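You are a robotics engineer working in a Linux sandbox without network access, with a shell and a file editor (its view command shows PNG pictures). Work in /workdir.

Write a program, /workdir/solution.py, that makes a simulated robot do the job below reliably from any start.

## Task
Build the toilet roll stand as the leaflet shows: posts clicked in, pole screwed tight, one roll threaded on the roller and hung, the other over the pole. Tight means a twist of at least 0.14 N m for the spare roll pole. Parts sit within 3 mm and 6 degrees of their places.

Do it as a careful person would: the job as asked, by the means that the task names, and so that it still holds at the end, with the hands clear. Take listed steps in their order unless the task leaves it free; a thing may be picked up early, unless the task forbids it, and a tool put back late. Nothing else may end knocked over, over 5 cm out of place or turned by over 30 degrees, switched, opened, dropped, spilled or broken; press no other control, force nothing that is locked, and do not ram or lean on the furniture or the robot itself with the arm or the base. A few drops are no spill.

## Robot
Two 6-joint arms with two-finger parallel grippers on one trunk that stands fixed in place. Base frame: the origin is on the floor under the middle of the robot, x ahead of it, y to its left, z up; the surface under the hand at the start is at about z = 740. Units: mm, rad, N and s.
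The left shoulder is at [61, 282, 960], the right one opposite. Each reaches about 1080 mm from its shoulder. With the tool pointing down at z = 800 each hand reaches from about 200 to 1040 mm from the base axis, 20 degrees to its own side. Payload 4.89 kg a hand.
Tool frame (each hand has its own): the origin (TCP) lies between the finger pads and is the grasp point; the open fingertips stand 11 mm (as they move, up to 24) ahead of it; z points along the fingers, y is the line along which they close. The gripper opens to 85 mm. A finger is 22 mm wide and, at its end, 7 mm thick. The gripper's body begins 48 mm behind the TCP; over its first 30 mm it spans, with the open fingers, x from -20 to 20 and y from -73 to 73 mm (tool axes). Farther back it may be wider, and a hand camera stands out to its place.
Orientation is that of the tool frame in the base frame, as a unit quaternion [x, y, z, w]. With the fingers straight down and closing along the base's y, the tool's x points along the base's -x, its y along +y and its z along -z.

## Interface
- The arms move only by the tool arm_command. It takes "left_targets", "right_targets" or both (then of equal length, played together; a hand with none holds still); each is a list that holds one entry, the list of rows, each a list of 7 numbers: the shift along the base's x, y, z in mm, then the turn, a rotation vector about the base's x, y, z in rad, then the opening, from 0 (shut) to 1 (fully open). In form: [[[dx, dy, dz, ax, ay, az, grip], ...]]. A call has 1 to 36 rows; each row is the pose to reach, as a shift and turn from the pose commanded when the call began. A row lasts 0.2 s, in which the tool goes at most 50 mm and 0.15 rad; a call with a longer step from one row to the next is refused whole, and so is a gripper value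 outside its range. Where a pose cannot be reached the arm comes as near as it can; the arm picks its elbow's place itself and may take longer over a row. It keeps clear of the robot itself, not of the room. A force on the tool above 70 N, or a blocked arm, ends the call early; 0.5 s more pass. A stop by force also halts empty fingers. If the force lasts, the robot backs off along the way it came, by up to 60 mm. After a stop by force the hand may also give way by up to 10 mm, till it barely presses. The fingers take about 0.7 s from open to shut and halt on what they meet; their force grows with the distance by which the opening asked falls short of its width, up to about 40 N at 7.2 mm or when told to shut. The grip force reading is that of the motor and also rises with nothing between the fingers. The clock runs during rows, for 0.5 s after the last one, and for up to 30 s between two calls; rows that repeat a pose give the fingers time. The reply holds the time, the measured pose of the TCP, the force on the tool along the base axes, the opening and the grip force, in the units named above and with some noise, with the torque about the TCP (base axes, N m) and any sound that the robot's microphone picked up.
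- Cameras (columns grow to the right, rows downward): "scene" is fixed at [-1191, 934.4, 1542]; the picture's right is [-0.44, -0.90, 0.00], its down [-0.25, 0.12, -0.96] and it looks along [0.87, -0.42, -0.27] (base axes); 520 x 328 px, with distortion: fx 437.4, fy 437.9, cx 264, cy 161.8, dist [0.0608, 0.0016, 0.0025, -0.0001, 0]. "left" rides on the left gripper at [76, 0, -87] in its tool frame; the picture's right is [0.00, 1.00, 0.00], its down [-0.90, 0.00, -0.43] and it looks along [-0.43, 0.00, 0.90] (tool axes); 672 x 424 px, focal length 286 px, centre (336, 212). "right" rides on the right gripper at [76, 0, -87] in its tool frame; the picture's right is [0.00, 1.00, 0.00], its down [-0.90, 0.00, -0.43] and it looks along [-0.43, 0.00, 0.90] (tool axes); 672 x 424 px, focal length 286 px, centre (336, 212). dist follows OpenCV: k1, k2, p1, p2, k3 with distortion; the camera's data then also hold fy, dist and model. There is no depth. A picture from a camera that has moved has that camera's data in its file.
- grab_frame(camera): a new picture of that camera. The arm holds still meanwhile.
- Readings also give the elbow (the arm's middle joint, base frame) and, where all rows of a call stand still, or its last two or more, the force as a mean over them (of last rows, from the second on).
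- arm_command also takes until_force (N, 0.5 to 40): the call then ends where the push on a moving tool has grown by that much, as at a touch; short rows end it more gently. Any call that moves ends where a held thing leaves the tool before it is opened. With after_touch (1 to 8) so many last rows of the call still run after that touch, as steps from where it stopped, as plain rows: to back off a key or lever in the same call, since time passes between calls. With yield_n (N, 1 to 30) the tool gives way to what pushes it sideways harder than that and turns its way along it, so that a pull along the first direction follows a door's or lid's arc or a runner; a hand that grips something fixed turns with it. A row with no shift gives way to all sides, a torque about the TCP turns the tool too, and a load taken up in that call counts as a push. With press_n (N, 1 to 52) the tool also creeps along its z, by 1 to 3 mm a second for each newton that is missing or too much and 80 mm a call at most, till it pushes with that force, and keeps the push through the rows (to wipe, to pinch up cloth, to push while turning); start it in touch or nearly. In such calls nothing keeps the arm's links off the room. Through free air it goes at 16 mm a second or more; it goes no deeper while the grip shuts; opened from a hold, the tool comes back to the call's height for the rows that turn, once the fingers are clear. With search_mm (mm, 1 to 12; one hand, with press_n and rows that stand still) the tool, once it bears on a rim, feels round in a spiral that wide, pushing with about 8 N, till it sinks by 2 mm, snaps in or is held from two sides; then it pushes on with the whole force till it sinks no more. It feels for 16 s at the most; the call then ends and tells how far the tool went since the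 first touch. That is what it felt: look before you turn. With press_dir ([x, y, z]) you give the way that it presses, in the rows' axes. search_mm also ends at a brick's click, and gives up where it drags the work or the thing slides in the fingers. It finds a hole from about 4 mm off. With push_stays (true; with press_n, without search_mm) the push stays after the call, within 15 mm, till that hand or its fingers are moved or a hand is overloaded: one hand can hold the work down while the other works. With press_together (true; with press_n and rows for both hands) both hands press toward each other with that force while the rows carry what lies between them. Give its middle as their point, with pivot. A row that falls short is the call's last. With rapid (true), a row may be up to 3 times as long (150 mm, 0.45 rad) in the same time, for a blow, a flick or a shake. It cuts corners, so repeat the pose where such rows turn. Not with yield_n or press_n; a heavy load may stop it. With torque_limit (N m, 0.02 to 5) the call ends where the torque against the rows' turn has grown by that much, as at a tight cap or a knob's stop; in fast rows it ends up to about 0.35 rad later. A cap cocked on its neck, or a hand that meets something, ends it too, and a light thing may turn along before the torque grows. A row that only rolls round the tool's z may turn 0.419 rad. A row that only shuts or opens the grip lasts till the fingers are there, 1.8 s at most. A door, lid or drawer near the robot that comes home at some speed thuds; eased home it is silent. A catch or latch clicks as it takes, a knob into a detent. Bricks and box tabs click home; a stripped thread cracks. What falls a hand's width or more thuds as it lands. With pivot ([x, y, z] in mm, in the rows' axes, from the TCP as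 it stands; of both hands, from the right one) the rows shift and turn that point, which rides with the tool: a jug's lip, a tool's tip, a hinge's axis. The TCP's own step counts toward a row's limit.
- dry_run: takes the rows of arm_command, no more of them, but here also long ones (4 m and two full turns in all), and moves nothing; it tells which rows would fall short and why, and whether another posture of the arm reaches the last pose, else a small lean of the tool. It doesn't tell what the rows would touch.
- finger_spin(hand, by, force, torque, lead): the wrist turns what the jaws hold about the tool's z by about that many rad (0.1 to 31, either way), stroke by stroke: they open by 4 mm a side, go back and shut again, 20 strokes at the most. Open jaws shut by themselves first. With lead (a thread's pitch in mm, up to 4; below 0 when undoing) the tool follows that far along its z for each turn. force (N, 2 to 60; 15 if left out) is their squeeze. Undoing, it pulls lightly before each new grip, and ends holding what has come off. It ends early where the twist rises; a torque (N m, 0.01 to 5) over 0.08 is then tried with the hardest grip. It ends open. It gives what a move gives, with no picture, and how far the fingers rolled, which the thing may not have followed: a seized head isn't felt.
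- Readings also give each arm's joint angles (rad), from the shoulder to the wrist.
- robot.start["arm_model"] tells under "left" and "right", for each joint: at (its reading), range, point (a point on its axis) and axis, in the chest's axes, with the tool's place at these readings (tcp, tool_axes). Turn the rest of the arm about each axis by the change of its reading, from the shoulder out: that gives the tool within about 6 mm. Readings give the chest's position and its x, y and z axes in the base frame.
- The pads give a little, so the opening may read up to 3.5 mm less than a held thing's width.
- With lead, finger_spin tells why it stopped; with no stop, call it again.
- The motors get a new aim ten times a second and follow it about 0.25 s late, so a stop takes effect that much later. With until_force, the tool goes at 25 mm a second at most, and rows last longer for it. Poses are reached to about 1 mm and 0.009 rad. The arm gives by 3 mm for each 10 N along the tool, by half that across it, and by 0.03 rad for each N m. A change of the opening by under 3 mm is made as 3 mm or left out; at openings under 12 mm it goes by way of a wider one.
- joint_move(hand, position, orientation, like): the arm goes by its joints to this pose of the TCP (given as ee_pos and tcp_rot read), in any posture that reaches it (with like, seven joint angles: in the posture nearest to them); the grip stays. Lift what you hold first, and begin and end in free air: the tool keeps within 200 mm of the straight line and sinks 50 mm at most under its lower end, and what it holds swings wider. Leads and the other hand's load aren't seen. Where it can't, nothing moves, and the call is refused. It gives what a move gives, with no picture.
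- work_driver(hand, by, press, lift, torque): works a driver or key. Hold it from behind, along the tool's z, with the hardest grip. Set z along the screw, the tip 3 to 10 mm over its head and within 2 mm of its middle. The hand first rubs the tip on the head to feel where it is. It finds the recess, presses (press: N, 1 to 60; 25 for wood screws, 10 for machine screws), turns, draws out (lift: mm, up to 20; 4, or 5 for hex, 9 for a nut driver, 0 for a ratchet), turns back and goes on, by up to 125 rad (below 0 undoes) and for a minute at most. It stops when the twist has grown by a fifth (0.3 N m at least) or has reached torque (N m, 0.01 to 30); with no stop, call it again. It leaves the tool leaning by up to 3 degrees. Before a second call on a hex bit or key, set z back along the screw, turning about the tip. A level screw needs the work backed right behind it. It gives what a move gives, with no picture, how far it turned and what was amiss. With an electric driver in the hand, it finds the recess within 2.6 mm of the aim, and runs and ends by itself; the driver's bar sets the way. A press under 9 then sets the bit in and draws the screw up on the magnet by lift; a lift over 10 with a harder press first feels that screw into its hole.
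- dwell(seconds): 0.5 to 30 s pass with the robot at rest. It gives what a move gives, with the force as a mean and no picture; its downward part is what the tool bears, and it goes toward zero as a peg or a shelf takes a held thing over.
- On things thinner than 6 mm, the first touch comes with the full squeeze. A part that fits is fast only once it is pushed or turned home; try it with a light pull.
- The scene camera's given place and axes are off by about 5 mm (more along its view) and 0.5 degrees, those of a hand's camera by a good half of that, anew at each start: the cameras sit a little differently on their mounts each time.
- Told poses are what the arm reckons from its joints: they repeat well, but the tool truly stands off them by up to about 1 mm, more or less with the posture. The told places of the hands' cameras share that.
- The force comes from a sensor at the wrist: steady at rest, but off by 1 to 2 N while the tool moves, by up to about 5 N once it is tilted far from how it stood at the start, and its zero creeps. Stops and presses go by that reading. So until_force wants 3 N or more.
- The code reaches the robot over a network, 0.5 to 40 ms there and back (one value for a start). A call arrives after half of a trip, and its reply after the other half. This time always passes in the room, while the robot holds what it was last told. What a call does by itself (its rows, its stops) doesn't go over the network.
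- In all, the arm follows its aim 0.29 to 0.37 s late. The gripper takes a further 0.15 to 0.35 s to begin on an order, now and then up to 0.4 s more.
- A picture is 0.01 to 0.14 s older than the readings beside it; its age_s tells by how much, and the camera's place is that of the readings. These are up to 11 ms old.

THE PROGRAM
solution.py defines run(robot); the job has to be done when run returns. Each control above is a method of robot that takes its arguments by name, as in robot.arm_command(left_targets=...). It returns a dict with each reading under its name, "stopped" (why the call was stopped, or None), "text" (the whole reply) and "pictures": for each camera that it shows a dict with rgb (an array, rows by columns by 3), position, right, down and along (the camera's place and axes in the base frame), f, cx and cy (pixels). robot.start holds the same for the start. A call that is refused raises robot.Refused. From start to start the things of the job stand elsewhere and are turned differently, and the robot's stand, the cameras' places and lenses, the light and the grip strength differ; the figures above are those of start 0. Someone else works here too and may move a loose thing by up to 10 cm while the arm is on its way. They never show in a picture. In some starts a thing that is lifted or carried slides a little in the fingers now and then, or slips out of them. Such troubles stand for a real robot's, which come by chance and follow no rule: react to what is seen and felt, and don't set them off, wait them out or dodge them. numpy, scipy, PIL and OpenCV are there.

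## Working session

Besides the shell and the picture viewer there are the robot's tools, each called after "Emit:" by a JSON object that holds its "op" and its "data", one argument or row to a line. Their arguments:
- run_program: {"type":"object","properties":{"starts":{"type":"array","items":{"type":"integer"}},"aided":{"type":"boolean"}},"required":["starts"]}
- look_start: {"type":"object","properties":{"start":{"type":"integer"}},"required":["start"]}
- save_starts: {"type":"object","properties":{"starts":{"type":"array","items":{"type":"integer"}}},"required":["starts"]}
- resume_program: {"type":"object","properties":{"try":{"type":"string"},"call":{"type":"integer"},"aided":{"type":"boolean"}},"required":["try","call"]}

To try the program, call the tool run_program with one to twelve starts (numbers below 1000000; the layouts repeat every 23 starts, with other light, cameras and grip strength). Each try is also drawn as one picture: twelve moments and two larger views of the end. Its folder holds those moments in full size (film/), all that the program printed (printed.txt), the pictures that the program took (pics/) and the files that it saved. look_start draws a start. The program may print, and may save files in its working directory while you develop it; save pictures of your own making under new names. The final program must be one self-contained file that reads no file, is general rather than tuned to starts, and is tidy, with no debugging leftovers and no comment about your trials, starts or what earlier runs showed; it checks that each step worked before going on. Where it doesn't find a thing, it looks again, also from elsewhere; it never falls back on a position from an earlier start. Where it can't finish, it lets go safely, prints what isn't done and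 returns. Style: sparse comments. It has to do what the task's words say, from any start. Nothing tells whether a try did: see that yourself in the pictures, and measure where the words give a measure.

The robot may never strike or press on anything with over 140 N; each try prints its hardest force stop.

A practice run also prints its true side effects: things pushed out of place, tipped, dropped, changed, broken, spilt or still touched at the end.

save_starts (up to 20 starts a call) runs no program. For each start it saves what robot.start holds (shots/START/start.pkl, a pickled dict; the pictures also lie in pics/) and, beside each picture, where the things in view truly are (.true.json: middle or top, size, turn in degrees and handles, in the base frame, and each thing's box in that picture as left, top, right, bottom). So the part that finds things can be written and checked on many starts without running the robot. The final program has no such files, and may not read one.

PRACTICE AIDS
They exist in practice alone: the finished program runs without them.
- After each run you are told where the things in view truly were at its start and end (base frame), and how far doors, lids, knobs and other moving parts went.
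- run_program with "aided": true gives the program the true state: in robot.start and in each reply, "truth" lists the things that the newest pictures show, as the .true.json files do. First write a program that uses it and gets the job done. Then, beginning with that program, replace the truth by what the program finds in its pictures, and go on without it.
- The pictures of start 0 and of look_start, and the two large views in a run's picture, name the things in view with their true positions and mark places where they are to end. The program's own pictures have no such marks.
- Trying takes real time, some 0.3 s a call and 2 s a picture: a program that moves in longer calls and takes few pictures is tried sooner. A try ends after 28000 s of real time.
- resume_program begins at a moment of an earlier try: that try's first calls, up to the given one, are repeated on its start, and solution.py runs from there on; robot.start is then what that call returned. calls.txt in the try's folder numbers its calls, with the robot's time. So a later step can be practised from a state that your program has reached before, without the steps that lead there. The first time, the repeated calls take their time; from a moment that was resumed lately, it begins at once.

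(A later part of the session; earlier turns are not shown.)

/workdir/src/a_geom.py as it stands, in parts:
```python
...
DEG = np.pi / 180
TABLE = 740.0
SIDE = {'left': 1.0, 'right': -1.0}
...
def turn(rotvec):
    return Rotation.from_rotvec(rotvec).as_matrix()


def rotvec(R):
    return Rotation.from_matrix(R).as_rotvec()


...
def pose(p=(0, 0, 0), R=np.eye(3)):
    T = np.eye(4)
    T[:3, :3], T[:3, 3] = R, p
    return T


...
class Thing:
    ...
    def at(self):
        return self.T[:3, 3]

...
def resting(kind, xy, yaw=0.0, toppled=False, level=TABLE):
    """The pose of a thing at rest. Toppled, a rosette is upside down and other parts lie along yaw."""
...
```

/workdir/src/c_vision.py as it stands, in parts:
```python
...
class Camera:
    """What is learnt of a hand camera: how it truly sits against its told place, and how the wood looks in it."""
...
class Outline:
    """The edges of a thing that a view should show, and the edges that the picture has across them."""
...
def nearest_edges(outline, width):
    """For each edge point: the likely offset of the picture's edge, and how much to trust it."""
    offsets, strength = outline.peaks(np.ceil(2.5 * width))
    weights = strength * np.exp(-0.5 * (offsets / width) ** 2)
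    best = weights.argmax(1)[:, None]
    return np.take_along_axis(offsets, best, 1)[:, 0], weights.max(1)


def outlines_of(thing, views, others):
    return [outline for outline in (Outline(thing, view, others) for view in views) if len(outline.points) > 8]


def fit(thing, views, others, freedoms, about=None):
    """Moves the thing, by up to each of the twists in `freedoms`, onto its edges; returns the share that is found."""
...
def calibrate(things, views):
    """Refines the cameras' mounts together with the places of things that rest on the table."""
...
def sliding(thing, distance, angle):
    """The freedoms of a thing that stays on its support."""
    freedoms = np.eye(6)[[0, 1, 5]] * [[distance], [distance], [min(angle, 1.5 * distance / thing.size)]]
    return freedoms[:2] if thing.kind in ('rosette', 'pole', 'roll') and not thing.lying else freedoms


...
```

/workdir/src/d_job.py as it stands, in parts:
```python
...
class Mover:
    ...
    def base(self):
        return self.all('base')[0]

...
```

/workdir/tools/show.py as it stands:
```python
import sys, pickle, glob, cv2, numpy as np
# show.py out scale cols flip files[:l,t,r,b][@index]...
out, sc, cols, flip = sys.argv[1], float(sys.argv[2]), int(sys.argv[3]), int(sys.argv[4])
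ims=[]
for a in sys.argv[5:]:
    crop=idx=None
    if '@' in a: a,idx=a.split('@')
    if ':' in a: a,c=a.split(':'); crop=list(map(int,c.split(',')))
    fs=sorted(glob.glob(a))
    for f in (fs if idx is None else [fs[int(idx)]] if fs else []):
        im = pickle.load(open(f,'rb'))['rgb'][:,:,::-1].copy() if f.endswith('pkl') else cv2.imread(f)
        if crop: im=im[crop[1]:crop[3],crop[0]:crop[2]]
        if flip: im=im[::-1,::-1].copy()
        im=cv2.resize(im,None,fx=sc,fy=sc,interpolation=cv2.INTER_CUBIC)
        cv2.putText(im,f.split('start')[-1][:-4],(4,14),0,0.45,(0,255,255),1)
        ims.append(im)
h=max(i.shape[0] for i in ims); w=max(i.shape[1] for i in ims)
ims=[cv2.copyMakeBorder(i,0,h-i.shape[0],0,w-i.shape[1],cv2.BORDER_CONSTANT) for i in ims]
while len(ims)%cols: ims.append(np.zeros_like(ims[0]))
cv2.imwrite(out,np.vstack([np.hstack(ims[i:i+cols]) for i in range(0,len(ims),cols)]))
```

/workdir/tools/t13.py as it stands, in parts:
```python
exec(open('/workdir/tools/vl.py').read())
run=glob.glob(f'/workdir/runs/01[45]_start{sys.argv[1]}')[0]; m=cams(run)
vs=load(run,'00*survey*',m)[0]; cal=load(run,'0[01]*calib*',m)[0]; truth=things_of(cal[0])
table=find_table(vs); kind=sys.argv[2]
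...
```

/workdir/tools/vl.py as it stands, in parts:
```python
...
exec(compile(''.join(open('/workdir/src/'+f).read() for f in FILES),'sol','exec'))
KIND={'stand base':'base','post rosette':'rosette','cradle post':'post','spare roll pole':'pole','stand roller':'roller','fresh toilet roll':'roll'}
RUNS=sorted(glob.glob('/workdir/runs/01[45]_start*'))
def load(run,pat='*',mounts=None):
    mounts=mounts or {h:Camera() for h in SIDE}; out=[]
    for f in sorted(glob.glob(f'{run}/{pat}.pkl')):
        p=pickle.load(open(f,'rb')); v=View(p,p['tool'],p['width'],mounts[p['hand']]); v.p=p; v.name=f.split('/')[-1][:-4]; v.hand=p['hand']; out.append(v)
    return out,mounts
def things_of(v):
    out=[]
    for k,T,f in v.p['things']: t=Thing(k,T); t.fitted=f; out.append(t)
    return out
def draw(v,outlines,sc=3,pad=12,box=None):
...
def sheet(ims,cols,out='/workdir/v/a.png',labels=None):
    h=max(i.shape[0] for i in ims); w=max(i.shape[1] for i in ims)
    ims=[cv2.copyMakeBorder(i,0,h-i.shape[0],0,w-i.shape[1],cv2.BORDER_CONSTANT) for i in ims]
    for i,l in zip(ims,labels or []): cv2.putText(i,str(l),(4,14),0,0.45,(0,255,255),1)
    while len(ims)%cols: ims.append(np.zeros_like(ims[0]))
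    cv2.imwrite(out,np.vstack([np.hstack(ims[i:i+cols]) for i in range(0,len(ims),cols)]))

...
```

```bash
cd /workdir && sed -n '/hang_roll/,$p' runs/016_start49/log.txt | cut -c1-170 | head -50; echo; head -60 runs/016_start51/log.txt | cut -c1-250
```

```text
 564.9 == hang_roll
 579.2 inspect #48 roll [ 864.4 -251.7  791. ] ax 1.00 lean False moved 0.8 err [-0.6  0.3  0. ] yaw -12.0 tilt 0
 579.2 PICK roll [ 864.4 -251.7  791. ] right tilt 36/54 tw 0 -> [ 764.6 -510.4  794.5]
 585.3    refit #49 roll x1 0.53 by [ 0.4 -0.4  0. ] err [-0.2 -0.1  0. ] yaw -12.0 tilt 0
 585.3    refit #49 roll x3 0.61 by [ 0.1 -0.   0. ] err [-0.5  0.3  0. ] yaw -12.0 tilt 0
 592.0    width 35.2 for 37.5
 606.6    lowered roll -0.9
 621.1 inspect #51 roll [ 766.1 -510.4  794.5] ax 0.00 lean False moved 1.5 err [ 0.1 -0.4  0.5] yaw -150.0 tilt 90
 629.3 inspect #53 roller [ 707.2 -279.8  751.5] ax 0.00 lean False moved 2.3 err [ 0.2  1.2 -4.5] yaw -30.0 tilt 170 BIGERR
 629.3 PICK roller [ 707.2 -279.8  751.5] right tilt 12/12 tw 0 -> [859.1 -17.1 870. ]
 639.0    refit #54 roller x1 0.54 by [-3.2  0.7  0. ] err [-3.   1.9 -4.5] yaw -30.0 tilt 170 BIGERR
 639.0    refit #54 roller x3 0.48 by [-0.2 -0.3  0. ] err [ 0.   0.8 -4.5] yaw -30.0 tilt 170 BIGERR
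 646.1    width 22.8 for 23.0
 664.3    refit #55 roll x1 0.07 by [-1.4  3.4  0. ] err [-56.8  97.6  16.8] yaw -173.0 tilt 73 BIGERR NOTSEEN
 664.3 SETBACK the roll is not on the roller
 679.4    lowered roller 0.1
 705.6 inspect #59 roll [ 812.9 -590.9  794.5] ax 0.00 lean False moved 93.8 err [-0.1  0.1 -0.5] yaw -149.0 tilt 90
 714.5 inspect #61 roll [ 812.9 -591.2  794.5] ax 0.00 lean False moved 0.3 err [-0.1 -0.2 -0.5] yaw -149.0 tilt 90
 723.2 inspect #63 roller [ 707.5 -279.   751.5] ax 0.00 lean False moved 1.3 err [-0.5  2.  -4.5] yaw -31.0 tilt 170 BIGERR
 723.2 PICK roller [ 707.5 -279.   751.5] right tilt 12/12 tw 0 -> [859.1 -17.1 870. ]
 732.7    refit #64 roller x1 0.53 by [-3.8  0.6  0. ] err [-4.2  2.6 -4.5] yaw -31.0 tilt 170 BIGERR
 732.7    refit #64 roller x3 0.49 by [-0.2 -0.3  0. ] err [-0.7  1.7 -4.5] yaw -31.0 tilt 170 BIGERR
 739.9    width 22.8 for 23.0
 757.3 ['heard: thud']
 758.1    refit #65 roll x1 0.06 by [-4.6  1.8  0. ] err [-148.8 -145.6   33. ] yaw 128.0 tilt 0 BIGERR NOTSEEN
 758.1 SETBACK the roll is not on the roller
 774.9    lowered roller -0.0
 979.3 SETBACK a roll is nowhere to be seen
1171.9 SETBACK a roll is nowhere to be seen
1354.9 SETBACK a roll is nowhere to be seen
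1567.4 SETBACK a roll is nowhere to be seen
1784.2 SETBACK a roll is nowhere to be seen
1784.2 == clear_hands
1787.2 == <lambda>
1790.8 == <lambda>

   0.0 == survey
  76.9 roll[ 812.2 -248.3  791. ]0.56 roll[ 913.9 -404.1  791. ]0.47 leaflet[1049.6    1.8  745. ]0.57 base[798.4  -7.8 760. ]0.64 pole[879.1 260.  760. ]0.62 rack[882.4 319.7 740. ]0.55 rosette[762.3 304.1 740. ]0.62 rosette[969.1 236.  740. ]0.60 p
  76.9 == bring_base_near
  76.9 == fit_rosette
 108.5 inspect #16 rosette [759.9 302.4 748. ] ax 1.00 lean False moved 2.9 err [-1.1 -0.6  0. ] yaw 178.0 tilt 0
 108.5 PICK rosette [759.9 302.4 740. ] left tilt 38/38 tw 0 -> [930.9 -46.5 760. ]
 114.5    refit #17 rosette x1 0.74 by [-0.5 -1.8  0. ] err [-1.5 -2.4  0. ] yaw 178.0 tilt 0
 114.5    refit #17 rosette x3 0.63 by [ 0.  -0.3  0. ] err [-1.  -0.9  0. ] yaw 178.0 tilt 0
 122.1    width 54.0 for 54.0
 128.3    refit #18 base x1 0.50 by [-3.8  0.7  0. ] err [-2.4  0.9  1. ] yaw 164.0 tilt 0
 133.7    lowered rosette 0.5
 137.5    refit #19 rosette x1 0.70 by [-1.1  0.6  0. ] err [-2.8  2.4  0. ] yaw 101.0 tilt 0
 137.5 == fit_rosette
 149.1 inspect #21 rosette [968.6 236.9 748. ] ax 1.00 lean False moved 1.0 err [1.6 1.9 0. ] yaw 91.0 tilt 0
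 149.1 PICK rosette [968.6 236.9 740. ] left tilt 25/25 tw 0 -> [796.6  -7.6 760. ]
 162.7    refit #22 rosette x1 0.72 by [-1.  -4.4  0. ] err [ 0.6 -2.5  0. ] yaw 91.0 tilt 0
 162.7    refit #22 rosette x3 0.41 by [-0.2 -0.3  0. ] err [1.5 1.5 0. ] yaw 91.0 tilt 0
 170.4    width 54.0 for 54.0
 180.1    refit #23 base x1 0.64 by [4.  2.7 0. ] err [1.6 3.6 1. ] yaw 164.0 tilt 0 BIGERR
 183.3    lowered rosette 17.6
 186.9    lowered rosette 17.4
 190.6    lowered rosette 16.7
 194.3    lowered rosette 16.7
 197.8    lowered rosette 16.6
 201.7    lowered rosette 16.2
 205.4    lowered rosette 16.3
 209.2    lowered rosette 16.1
 213.0    lowered rosette 15.6
 216.9    lowered rosette 16.2
 220.7    lowered rosette 16.4
 224.5    lowered rosette 16.7
 228.3    lowered rosette 16.3
 232.1    lowered rosette 16.1
 236.7    lowered rosette 9.8
 240.5    lowered rosette 15.9
 244.4    lowered rosette 15.6
 245.2 SETBACK the rosette does not go over its socket
 260.0    lowered rosette 3.1
 283.6 inspect #25 rosette [968.2 236.9 748. ] ax 1.00 lean False moved 0.5 err [1.2 1.9 0. ] yaw 91.0 tilt 0
 283.6 PICK rosette [968.2 236.9 740. ] left tilt 25/25 tw 0 -> [800.5  -5.  760. ]
 297.2    refit #26 rosette x1 0.72 by [-0.9 -4.   0. ] err [ 0.3 -2.1  0. ] yaw 91.0 tilt 0
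 297.2    refit #26 rosette x3 0.40 by [-0.2 -0.4  0. ] err [1.  1.5 0. ] yaw 91.0 tilt 0
 305.0    width 54.0 for 54.0
 314.6    refit #27 base x1 0.64 by [0.2 0.  0. ] err [1.8 3.6 1. ] yaw 164.0 tilt 0 BIGERR
 317.8    lowered rosette 17.6
 321.5    lowered rosette 17.4
 325.2    lowered rosette 17.2
 328.8    lowered rosette 17.4
 332.5    lowered rosette 17.1
 336.2    lowered rosette 17.0
 339.9    lowered rosette 17.1
 343.6    lowered rosette 16.9
 347.1    lowered rosette 16.9
 350.9    lowered rosette 17.0
 354.5    lowered rosette 17.0
 358.1    lowered rosette 17.0
 361.8    lowered rosette 16.8
 365.5    lowered rosette 16.9
 369.4    lowered rosette 15.7
 373.2    lowered rosette 16.5
```

```bash
cd /workdir && for r in runs/016*; do sed -n 2p $r/log.txt | grep -o "roller.*"; done; export OMP_NUM_THREADS=1; python tools/show.py v/a.png 1 2 1 "runs/016_start49/05[2345]*.pkl"
```

```text
roller[ 708.6 -206.8  751.5]0.50 rest[ 654.8 -379.9  740. ]0.56
roller[ 658.3 -130.4  751.5]0.50 rest[ 655.7 -280.5  740. ]0.56
roller[ 777.7 -580.1  751.5]0.56 rest[ 654. -430.  740.]0.53
roller[ 707.8 -277.6  751.5]0.43 rest[ 654.3 -279.8  740. ]0.52
roller[645.7 -96.6 751.5]0.51 rest[ 654.9 -279.8  740. ]0.56
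roller[ 609.2 -267.7  751.5]0.45 rest[ 655.  -280.3  740. ]0.53
```

View /workdir/v/a.png

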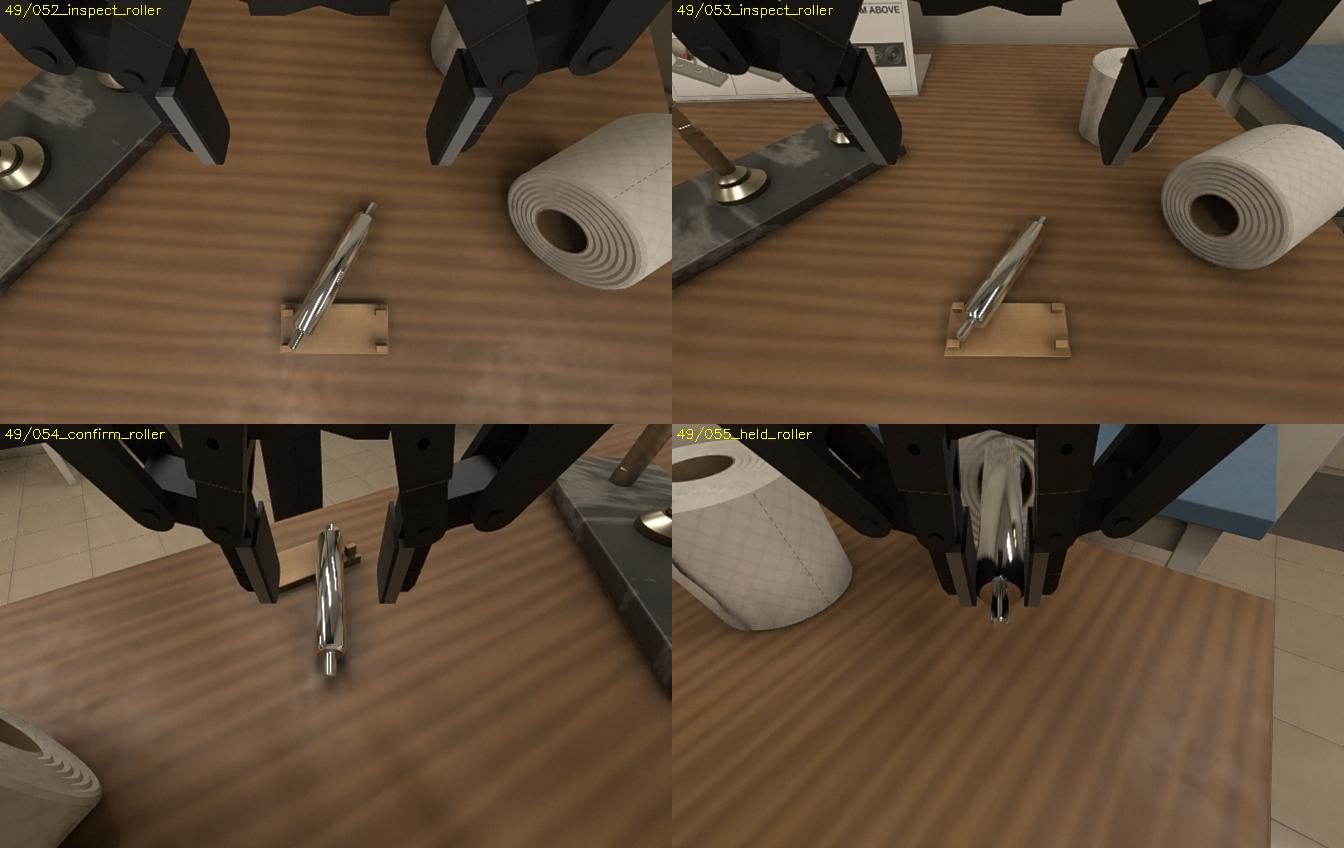

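```bash
cd /workdir && cat >> tools/vl.py <<'EOF'

def load2(run,pat='*'):
    """views with the cameras as they were at the end of the run"""
    last=pickle.load(open(sorted(glob.glob(run+'/*.pkl'))[-1],'rb')); m={h:Camera() for h in SIDE}
    for h in SIDE: m[h].mount,m[h].wood=last['cams'][h]
    return load(run,pat,m)
def true_things(views):
    out={}
    for v in views:
        for t in v.p['truth']:
            if t['name'] in KIND:
                k=KIND[t['name']]; c=np.array(t['centre'],float)
                if k in('base','roll','rosette','pole'):
                    out[k,tuple(c)]=Thing(k,resting(k,c[:2],t['yaw']*DEG,False,TABLE+20*(k=='pole')))
    return list(out.values())
def mount_str(c): return f'{c.mount[:3,3]} {rotvec(c.mount[:3,:3])/DEG}'
EOF
cat > tools/t14.py <<'EOF'
exec(open('/workdir/tools/vl.py').read())
run=sys.argv[1]
vs,m=load2(run,'0*survey*'); th=true_things(vs)
def rep(th):
    for h in SIDE: print(h,mount_str(m[h]))
    for t in th:
        if t.kind in('base','roll'): print(t.kind,t.at,np.array([ (lambda o: nearest_edges(o,1.0)[1].sum()/(len(o.points)+10) if len(o.points)>30 else 0)(Outline(t,v,[x for x in th if x is not t])) for v in vs]))
mine=things_of(load(run,'015*',m)[0][0]); rep(mine)
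print([(t.kind,t.at) for t in things_of(vs[9])])
for h in SIDE: m[h].mount=pose()
calibrate(th,vs); rep(th)
EOF
export OMP_NUM_THREADS=1; python tools/t14.py runs/016_start51
```

```text
left [ 0.84 -2.8   2.15] [-0.98  0.5   0.37]
right [ 1.72  1.14 -3.19] [-0.08  0.47 -0.28]
roll [ 812.17 -248.28  791.  ] [0.   0.   0.49 0.57 0.71 0.58 0.73 0.72 0.61 0.58 0.   0.36 0.52 0.  ]
roll [ 913.94 -404.07  791.  ] [0.   0.   0.   0.43 0.69 0.69 0.68 0.62 0.   0.   0.   0.   0.   0.  ]
base [798.44  -7.84 760.  ] [0.54 0.57 0.67 0.66 0.67 0.   0.66 0.67 0.63 0.6  0.63 0.63 0.54 0.69]
[('roll', array([ 810.75, -254.71,  791.  ])), ('roll', array([ 913.98, -409.19,  791.  ])), ('base', array([796.78, -15.48, 760.  ])), ('leaflet', array([1049.63,    1.82,  745.  ])), ('pole', array([875.17, 255.89, 760.  ]))]
left [ 1.16 -3.1   2.62] [-0.98  0.45  0.31]
right [ 1.71  0.93 -3.16] [-0.11  0.47 -0.29]
base [797.91  -7.97 760.  ] [0.57 0.6  0.73 0.65 0.65 0.   0.73 0.73 0.68 0.65 0.69 0.68 0.43 0.65]
roll [ 812.23 -248.26  791.  ] [0.   0.   0.49 0.58 0.7  0.59 0.73 0.72 0.62 0.59 0.   0.4  0.53 0.  ]
roll [ 913.95 -404.02  791.  ] [0.   0.   0.   0.41 0.69 0.69 0.68 0.62 0.   0.   0.   0.   0.   0.  ]
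```

```bash
cd /workdir && python - <<'EOF'
import glob,pickle,collections
for r in sorted(glob.glob('runs/016*')):
    for f in (r+'/001_survey_.pkl',r+'/005_survey_.pkl'):
        p=pickle.load(open(f,'rb')); print(r[-2:],{k:v for k,v in p.items() if k in('f','fy','cx','cy','dist','model','age_s')},p['rgb'].shape)
c=collections.Counter()
for k in range(23):
    s=pickle.load(open(f'shots/{k}/start.pkl','rb'))
    for h in ('left','right'): c[tuple(s['pictures'][h].keys()),s['pictures'][h]['rgb'].shape]+=1
print(c)
EOF
cat > tools/t15.py <<'EOF'
exec(open('/workdir/tools/vl.py').read())
run=sys.argv[1]; ims=[];lab=[]
for n in sys.argv[2:]:
    v=load2(run,f'{int(n):03d}*')[0][0]; th=true_things([v])
    ims.append(draw(v,[Outline(t,v,[x for x in th if x is not t]) for t in th],1,box=(0,0,672,424))); lab.append(v.name+' '+v.hand)
sheet(ims,2,labels=lab)
EOF
OMP_NUM_THREADS=1 python tools/t15.py runs/016_start51 18 22 23 13
```

```text
46 {'f': 286.5, 'cx': 336.0, 'cy': 212.0, 'age_s': 0.039} (424, 672, 3)
46 {'f': 286.5, 'cx': 336.0, 'cy': 212.0, 'age_s': 0.013} (424, 672, 3)
47 {'f': 286.5, 'cx': 336.0, 'cy': 212.0, 'age_s': 0.044} (424, 672, 3)
47 {'f': 286.5, 'cx': 336.0, 'cy': 212.0, 'age_s': 0.033} (424, 672, 3)
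48 {'f': 286.5, 'cx': 336.0, 'cy': 212.0, 'age_s': 0.037} (424, 672, 3)
48 {'f': 286.5, 'cx': 336.0, 'cy': 212.0, 'age_s': 0.041} (424, 672, 3)
49 {'f': 286.5, 'cx': 336.0, 'cy': 212.0, 'age_s': 0.013} (424, 672, 3)
49 {'f': 286.5, 'cx': 336.0, 'cy': 212.0, 'age_s': 0.044} (424, 672, 3)
50 {'f': 286.5, 'cx': 336.0, 'cy': 212.0, 'age_s': 0.036} (424, 672, 3)
50 {'f': 286.5, 'cx': 336.0, 'cy': 212.0, 'age_s': 0.051} (424, 672, 3)
51 {'f': 286.5, 'cx': 336.0, 'cy': 212.0, 'age_s': 0.019} (424, 672, 3)
51 {'f': 286.5, 'cx': 336.0, 'cy': 212.0, 'age_s': 0.051} (424, 672, 3)
Counter({(('position', 'right', 'down', 'along', 'f', 'cx', 'cy', 'age_s', 'rgb'), (424, 672, 3)): 46})
```

View /workdir/v/a.png

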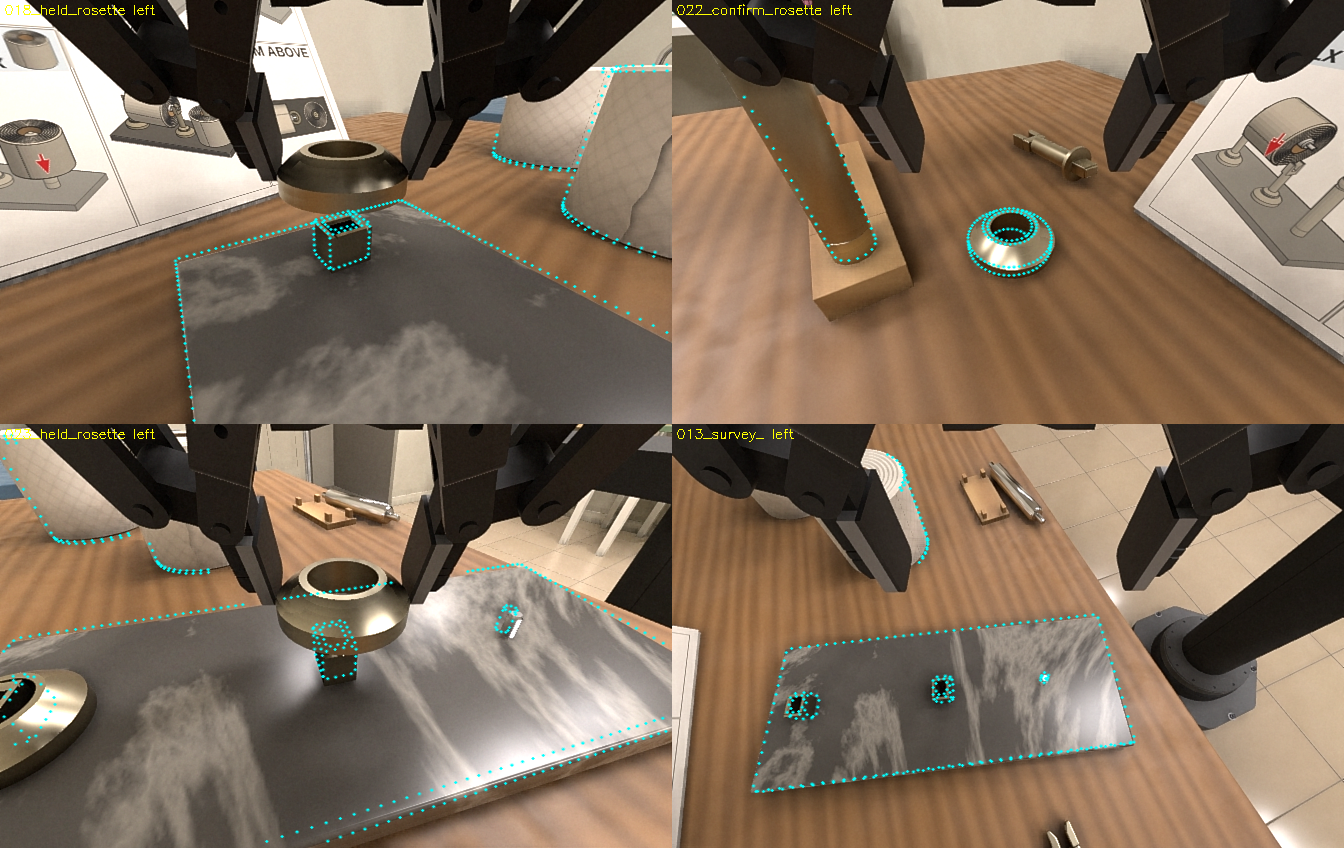

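```bash
cd /workdir && cat > tools/t16.py <<'EOF'
exec(open('/workdir/tools/vl.py').read())
runs=[r for r in sorted(glob.glob('/workdir/runs/01[56]_start*'))][int(sys.argv[1])::2]
def tbase(v):
    t=[t for t in v.p['truth'] if t['name']=='stand base']; return np.array(t[0]['centre'][:2]) if t else None
for run in runs:
    m={h:Camera() for h in SIDE}
    vs=load(run,'0[01]*',m)[0][:14]
    hov=load(run,'0[1-4]*_hover_*' if '015_' in run else '0[1-4]*_held_*',m)[0]
    hov=[v for v in hov if v.p['held'] and things_of(v)[v.p['held'][0]].kind in('rosette','post','pole')][:5]
    th=true_things(vs); base=[t for t in th if t.kind=='base'][0]; B=base.at[:2].copy()
    hov=[v for v in hov if tbase(v) is not None and np.linalg.norm(tbase(v)-B)<2]
    if not hov: continue
    big=[t for t in th if t.kind in('base','roll')]
    def single():
        out=[]
        for v in hov:
            b=Thing('base',base.T); fit(b,[v],[t for t in things_of(v) if t.kind!='base'],sliding(b,2.5,.1)); out.append(np.linalg.norm(b.at[:2]-B))
        return np.array(out)
    def rep(n): print(' ',n,'base',base.at[:2]-B,'single',single(),' L',mount_str(m['left']))
    print(run[-7:]); calibrate(big,vs); rep('A')
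    calibrate(th,vs); rep('B')
    calibrate([base],vs+hov[:2]); rep('C')
EOF
export OMP_NUM_THREADS=1; (python tools/t16.py 0 > v/d1.txt 2>&1 & python tools/t16.py 1 > v/d2.txt 2>&1; wait); cat v/d1.txt v/d2.txt | sed 's/  */ /g; s/\[ /[/g'
```

```text
start23
 A base [-0.01 1.24] single [0.8 0.59 0.86 0.76 0.88] L [2.5 -0.71 -3.36] [0.16 0.08 -0.13]
 B base [-0.17 1.17] single [1.37 0.33 1.72 1.37 1.31] L [2.21 -1.98 -3.44] [-0.03 0.1 -0.06]
 C base [-0.36 0.7 ] single [1.32 0.58 1.54 1.22 0.99] L [1.27 -1.85 -4.25] [-0.06 0.18 -0.04]
start28
 A base [1.12 0.73] single [1.66 1.55 1.54 0.69 1.71] L [0.03 -0.85 0.73] [-0.2 0.47 -0.1 ]
 B base [1.01 0.62] single [1.68 1.57 1.68 0.57 1.69] L [0.12 -1.15 1.01] [-0.25 0.45 -0.06]
 C base [0.92 0.76] single [1.43 1.26 1.04 0.69 1.31] L [0.52 -0.56 0.64] [-0.22 0.41 -0.12]
start46
 A base [-0.51 0.42] single [0.6 0.48 0.83 0.71 1.53] L [-1.24 2.66 -1.11] [-0.26 -0.05 -0.08]
 B base [-0.7 0.75] single [1.6 1.31 1.9 1.66 1.43] L [-1.04 1.16 -0.41] [-0.4 -0.06 -0.07]
 C base [-0.66 0.71] single [1.07 1.5 1.26 1.08 1.72] L [-1.7 1.65 -1.17] [-0.4 0.02 -0.06]
start48
 A base [-0.58 0.14] single [1.39 1.03 0.83 1.9 0.22] L [2.95 -1.1 -0.13] [-0.28 -0.25 0.24]
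 B base [-0.63 0.12] single [1.24 0.73 0.73 1.85 0.29] L [3.41 -1.29 0.58] [-0.27 -0.33 0.2 ]
 C base [-0.6 0.05] single [1.08 0.62 0.53 1.57 0.43] L [3.12 -0.54 0.07] [-0.19 -0.3 0.27]
start50
 A base [0.09 -0.24] single [1.56 1.11 0.48 0.48] L [-0.14 -0.37 1.23] [0.29 -0.16 -0.19]
 B base [0.08 -0.24] single [1.71 1.2 0.63 0.45] L [-0.12 -0.1 1.19] [0.33 -0.15 -0.2 ]
 C base [0.26 -0.45] single [1.48 0.76 0.99 0.57] L [-1.37 -0.42 0.84] [0.26 0.02 -0.19]
start27
 A base [0.08 0.23] single [0.39 0.23 1.79 0.88 1.61] L [-1.03 -0.99 3.4 ] [-0.18 0.31 -0.13]
 B base [-0.02 0.23] single [0.41 0.08 1.94 1.09 1.67] L [-1. -1.24 3.8 ] [-0.2 0.3 -0.11]
 C base [0.1 0.21] single [0.21 0.2 1.53 1.04 1.36] L [-1.16 -0.7 3. ] [-0.17 0.33 -0.08]
start31
 A base [0.34 0.55] single [0.55 0.42 0.34 0.55 0.9 ] L [2.27 1.83 0.09] [-0.33 0.12 -0.32]
 B base [0.3 0.5] single [0.71 0.21 0.13 0.66 1.08] L [2.62 2.12 0.48] [-0.26 0.07 -0.33]
 C base [0.36 0.37] single [0.66 0.44 0.64 0.8 1.21] L [2.16 2.4 0.05] [-0.23 0.14 -0.31]
start37
 A base [-0.68 0.9 ] single [1.3 1.45 0.97 0.97 3.27] L [1.02 -1.92 2.76] [-0.12 -0.18 -0.19]
 B base [-0.71 0.87] single [1.61 2.39 1.07 0.77 3.42] L [1.51 -2.72 3.36] [-0.23 -0.25 -0.18]
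 C base [-0.72 1.05] single [1.25 1.35 1.16 0.8 3.22] L [1.04 -1.72 2.52] [-0.11 -0.18 -0.17]
start45
 A base [0.32 -0.44] single [1.5 0.96 1.42 1.35 1.39] L [-0.62 -3.8 4.97] [0.03 -0.11 0.01]
 B base [0.24 -0.52] single [1.56 1.05 1.29 1.24 1.44] L [-0.15 -3.86 5.56] [0.07 -0.18 -0.02]
 C base [0.39 -0.61] single [1.63 0.84 1.57 1.45 1.32] L [-1.14 -3.43 5.07] [0.1 -0.04 0.05]
start47
 A base [0.02 -0.13] single [0.53 1.14 0.55 0.38 0.96] L [-1.56 0.4 -2.43] [0.25 -0.43 -0.04]
 B base [0.02 -0.08] single [0.12 0.92 0.35 0.25 1.11] L [-1.57 -0.38 -2.3 ] [0.14 -0.44 -0.03]
 C base [0.23 -0.05] single [0.29 0.51 0.45 0.48 1.08] L [-2.04 -0.22 -3.34] [0.11 -0.36 -0.03]
start49
 A base [-0.81 0.31] single [0.17 1.44 0.21 0.19 1.25] L [0.25 2.63 -3.98] [-0.15 -0.12 0.4 ]
 B base [-0.82 0.34] single [0.22 1.5 0.18 0.25 1.34] L [0.56 2.68 -3.67] [-0.13 -0.18 0.4 ]
 C base [-0.92 0.38] single [0.29 1.48 0.62 0.53 1.18] L [-0.31 2.43 -3.77] [-0.13 -0.04 0.43]
start51
 A base [0.97 0.05] single [2.5 3.89 3.85 3.7 3.85] L [0.86 -2.77 2.15] [-0.99 0.5 0.38]
 B base [0.94 0.07] single [3.15 4.23 4.12 3.96 4.14] L [1.25 -3.61 2.6 ] [-1.09 0.44 0.34]
 C base [0.8 0.44] single [2.8 4.11 4.11 3.97 4. ] L [0.41 -3.67 1.29] [-1.34 0.63 0.37]
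```

```bash
cd /workdir && cat > tools/t17.py <<'EOF'
exec(open('/workdir/tools/vl.py').read())
run=sys.argv[1]
vs,m=load2(run,'0[0-5]*')
th=true_things(vs[:14]); base=[t for t in th if t.kind=='base'][0]
for v in vs:
    b=Thing('base',base.T); oth=[t for t in things_of(v) if t.kind!='base']
    o=Outline(b,v,oth)
    if len(o.points)<120 or v.hand!=sys.argv[2]: continue
    s=fit(b,[v],oth,np.eye(6)*[4,4,4,.015,.015,.015])
    print(v.name[:14],len(o.points),f'{s:.2f}',b.at-base.at,rotvec(b.T[:3,:3]@base.T[:3,:3].T)/DEG,'tcp',v.p['tool'][:3,3].round(),'z',v.p['tool'][:3,2],'x',v.p['tool'][:3,0].round(1))
EOF
export OMP_NUM_THREADS=1; python tools/t17.py runs/016_start51 left | sed 's/  */ /g; s/\[ /[/g' | awk 'NR<=24'
```

```text
001_survey_ 120 0.69 [1. -0.76 0.53] [0.11 -0.37 -0.31] tcp [640. 380. 1060.] z [0.09 0. -1. ] x [-1. 0. -0.1]
004_survey_ 138 0.71 [1.54 0.13 1.3 ] [-0.05 -0.22 -0.23] tcp [641. 60. 1060.] z [0.08 0. -1. ] x [-1. 0. -0.1]
012_survey_ 176 0.76 [-0.05 0.14 0.82] [-0.1 -0.52 -0.3 ] tcp [707. 33. 922.] z [0.23 -0.1 -0.97] x [-0.9 0.4 -0.3]
013_survey_ 213 0.74 [1.5 1.34 0.31] [-0.21 -0.21 -0.1 ] tcp [737. 19. 964.] z [0. -0. -1.] x [0.4 0.9 -0. ]
014_survey_ 211 0.73 [1.49 -0.47 -0.89] [0.14 -0.01 -0.2 ] tcp [736. 122. 936.] z [-0. -0.5 -0.87] x [-0. -0.9 0.5]
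018_held_roset 173 0.69 [-1.33 0.97 -1.53] [0.08 -0.18 -0.2 ] tcp [927. -43. 821.] z [0.43 -0.44 -0.79] x [-0.5 0.6 -0.6]
019_held_roset 200 0.75 [-1.92 1.74 -1.89] [-0.03 -0.42 -0.27] tcp [903. -19. 824.] z [0.43 -0.45 -0.79] x [-0.5 0.6 -0.6]
023_held_roset 204 0.67 [1.77 3.61 -0.13] [-0.06 -0.09 -0.22] tcp [796. -7. 820.] z [-0.22 -0.36 -0.91] x [0.5 0.8 -0.4]
027_held_roset 209 0.67 [1.66 3.5 -0.35] [-0.13 -0.07 -0.22] tcp [802. -4. 821.] z [-0.22 -0.36 -0.91] x [0.5 0.8 -0.4]
031_held_roset 208 0.67 [1.89 3.18 -0.19] [-0.1 -0.1 -0.23] tcp [802. -4. 820.] z [-0.22 -0.36 -0.91] x [0.5 0.8 -0.4]
035_held_roset 208 0.66 [1.72 3.47 -0.19] [-0.08 -0.1 -0.22] tcp [801. -4. 820.] z [-0.23 -0.36 -0.91] x [0.5 0.8 -0.4]
036_held_roset 253 0.67 [1.25 3.18 -0.29] [-0.31 -0.01 -0.2 ] tcp [812. 10. 833.] z [-0.22 -0.37 -0.9 ] x [0.5 0.8 -0.4]
040_held_post 137 0.75 [-0.46 -0.71 -2.23] [0.1 -0.12 -0.17] tcp [914. -38. 860.] z [0.68 -0.2 -0.7 ] x [-0.7 0.2 -0.7]
044_held_post 144 0.76 [-0.32 -0.43 -2.37] [0.08 -0.11 -0.14] tcp [910. -40. 858.] z [0.68 -0.21 -0.71] x [-0.7 0.2 -0.7]
048_held_post 146 0.75 [-0.41 -0.7 -2.34] [0.06 -0.08 -0.16] tcp [909. -39. 859.] z [0.67 -0.2 -0.71] x [-0.7 0.2 -0.7]
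052_held_post 146 0.76 [-0.28 -0.54 -2.5 ] [0.07 -0.11 -0.16] tcp [909. -40. 859.] z [0.68 -0.21 -0.71] x [-0.7 0.2 -0.7]
056_held_post 145 0.75 [-0.17 -0.39 -2.18] [0.08 -0.11 -0.14] tcp [909. -40. 860.] z [0.67 -0.21 -0.71] x [-0.7 0.2 -0.7]
```

```bash
cd /workdir && cat > tools/t18.py <<'EOF'
exec(open('/workdir/tools/vl.py').read())
run=sys.argv[1]
al,m=load2(run,'0[0-4]*'); vs=al[:14]; hov=[al[i-1] for i in (17,18,22,23,40)]
th=true_things(vs); big=[t for t in th if t.kind in('base','roll')]
def sup(v,th):
    tr=np.hstack([nearest_edges(o,1.0)[1] for t in th for o in outlines_of(t,[v],[x for x in th if x is not t])]+[[]]); return tr.sum()/(len(tr)+10)
def rep(n): print(n,mount_str(m['left']),th[0].at,np.array([sup(v,big) for v in vs+hov if v.hand=='left']))
rep('as run')
for ty,rx in ((3.2,-0.08),(-8,-1.9),(-2.8,-0.2),(2,-0.98),(-6,-0.98)):
    m['left'].mount=pose([0.84,ty,2.15],turn(np.array([rx,0.5,0.37])*DEG)); rep('  try')
m['left'].mount=pose([0.84,3.2,2.15],turn(np.array([-.08,0.5,0.37])*DEG))
calibrate(big,vs); rep('recal')
for _ in range(4): calibrate(big,vs+hov); rep('recal+hov')
EOF
export OMP_NUM_THREADS=1; python tools/t18.py runs/016_start51 | sed 's/  */ /g; s/\[ /[/g'
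```

```text
as run [0.84 -2.8 2.15] [-0.98 0.5 0.37] [797. -8. 760.] [0.51 0.58 0.68 0.56 0.56 0.37 0.6 0. 0.34 0. 0.24 0.29]
 try [0.84 3.2 2.15] [-0.08 0.5 0.37] [797. -8. 760.] [0.66 0.37 0.65 0.68 0.6 0.55 0.46 0. 0.32 0. 0.32 0.36]
 try [0.84 -8. 2.15] [-1.9 0.5 0.37] [797. -8. 760.] [0.35 0.37 0.47 0.38 0.5 0.37 0.52 0. 0.25 0. 0.22 0.18]
 try [0.84 -2.8 2.15] [-0.2 0.5 0.37] [797. -8. 760.] [0.43 0.39 0.32 0.4 0.37 0.19 0.17 0. 0.24 0. 0.18 0.15]
 try [0.84 2. 2.15] [-0.98 0.5 0.37] [797. -8. 760.] [0.39 0.26 0.39 0.23 0.37 0.24 0.25 0. 0.22 0. 0.26 0.32]
 try [0.84 -6. 2.15] [-0.98 0.5 0.37] [797. -8. 760.] [0.52 0.31 0.46 0.59 0.5 0.22 0.19 0. 0.22 0. 0.17 0.13]
recal [2.03 1.84 3.73] [-0.22 0.34 0.4 ] [797.88 -7.84 760. ] [0.66 0.56 0.73 0.73 0.72 0.68 0.7 0. 0.56 0. 0.49 0.64]
recal+hov [2.3 1.23 4.18] [-0.3 0.3 0.34] [797.97 -7.73 760. ] [0.68 0.58 0.73 0.73 0.71 0.69 0.68 0. 0.64 0. 0.52 0.66]
recal+hov [2.31 0.8 4.05] [-0.39 0.31 0.31] [798.01 -7.67 760. ] [0.67 0.6 0.73 0.7 0.7 0.7 0.66 0. 0.65 0. 0.49 0.64]
recal+hov [2.33 0.35 3.88] [-0.51 0.31 0.29] [798.02 -7.62 760. ] [0.63 0.59 0.71 0.65 0.68 0.71 0.64 0. 0.64 0. 0.45 0.6 ]
recal+hov [2.08 -0.13 3.47] [-0.62 0.34 0.31] [797.88 -7.66 760. ] [0.58 0.59 0.69 0.61 0.65 0.7 0.64 0. 0.61 0. 0.42 0.56]
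```

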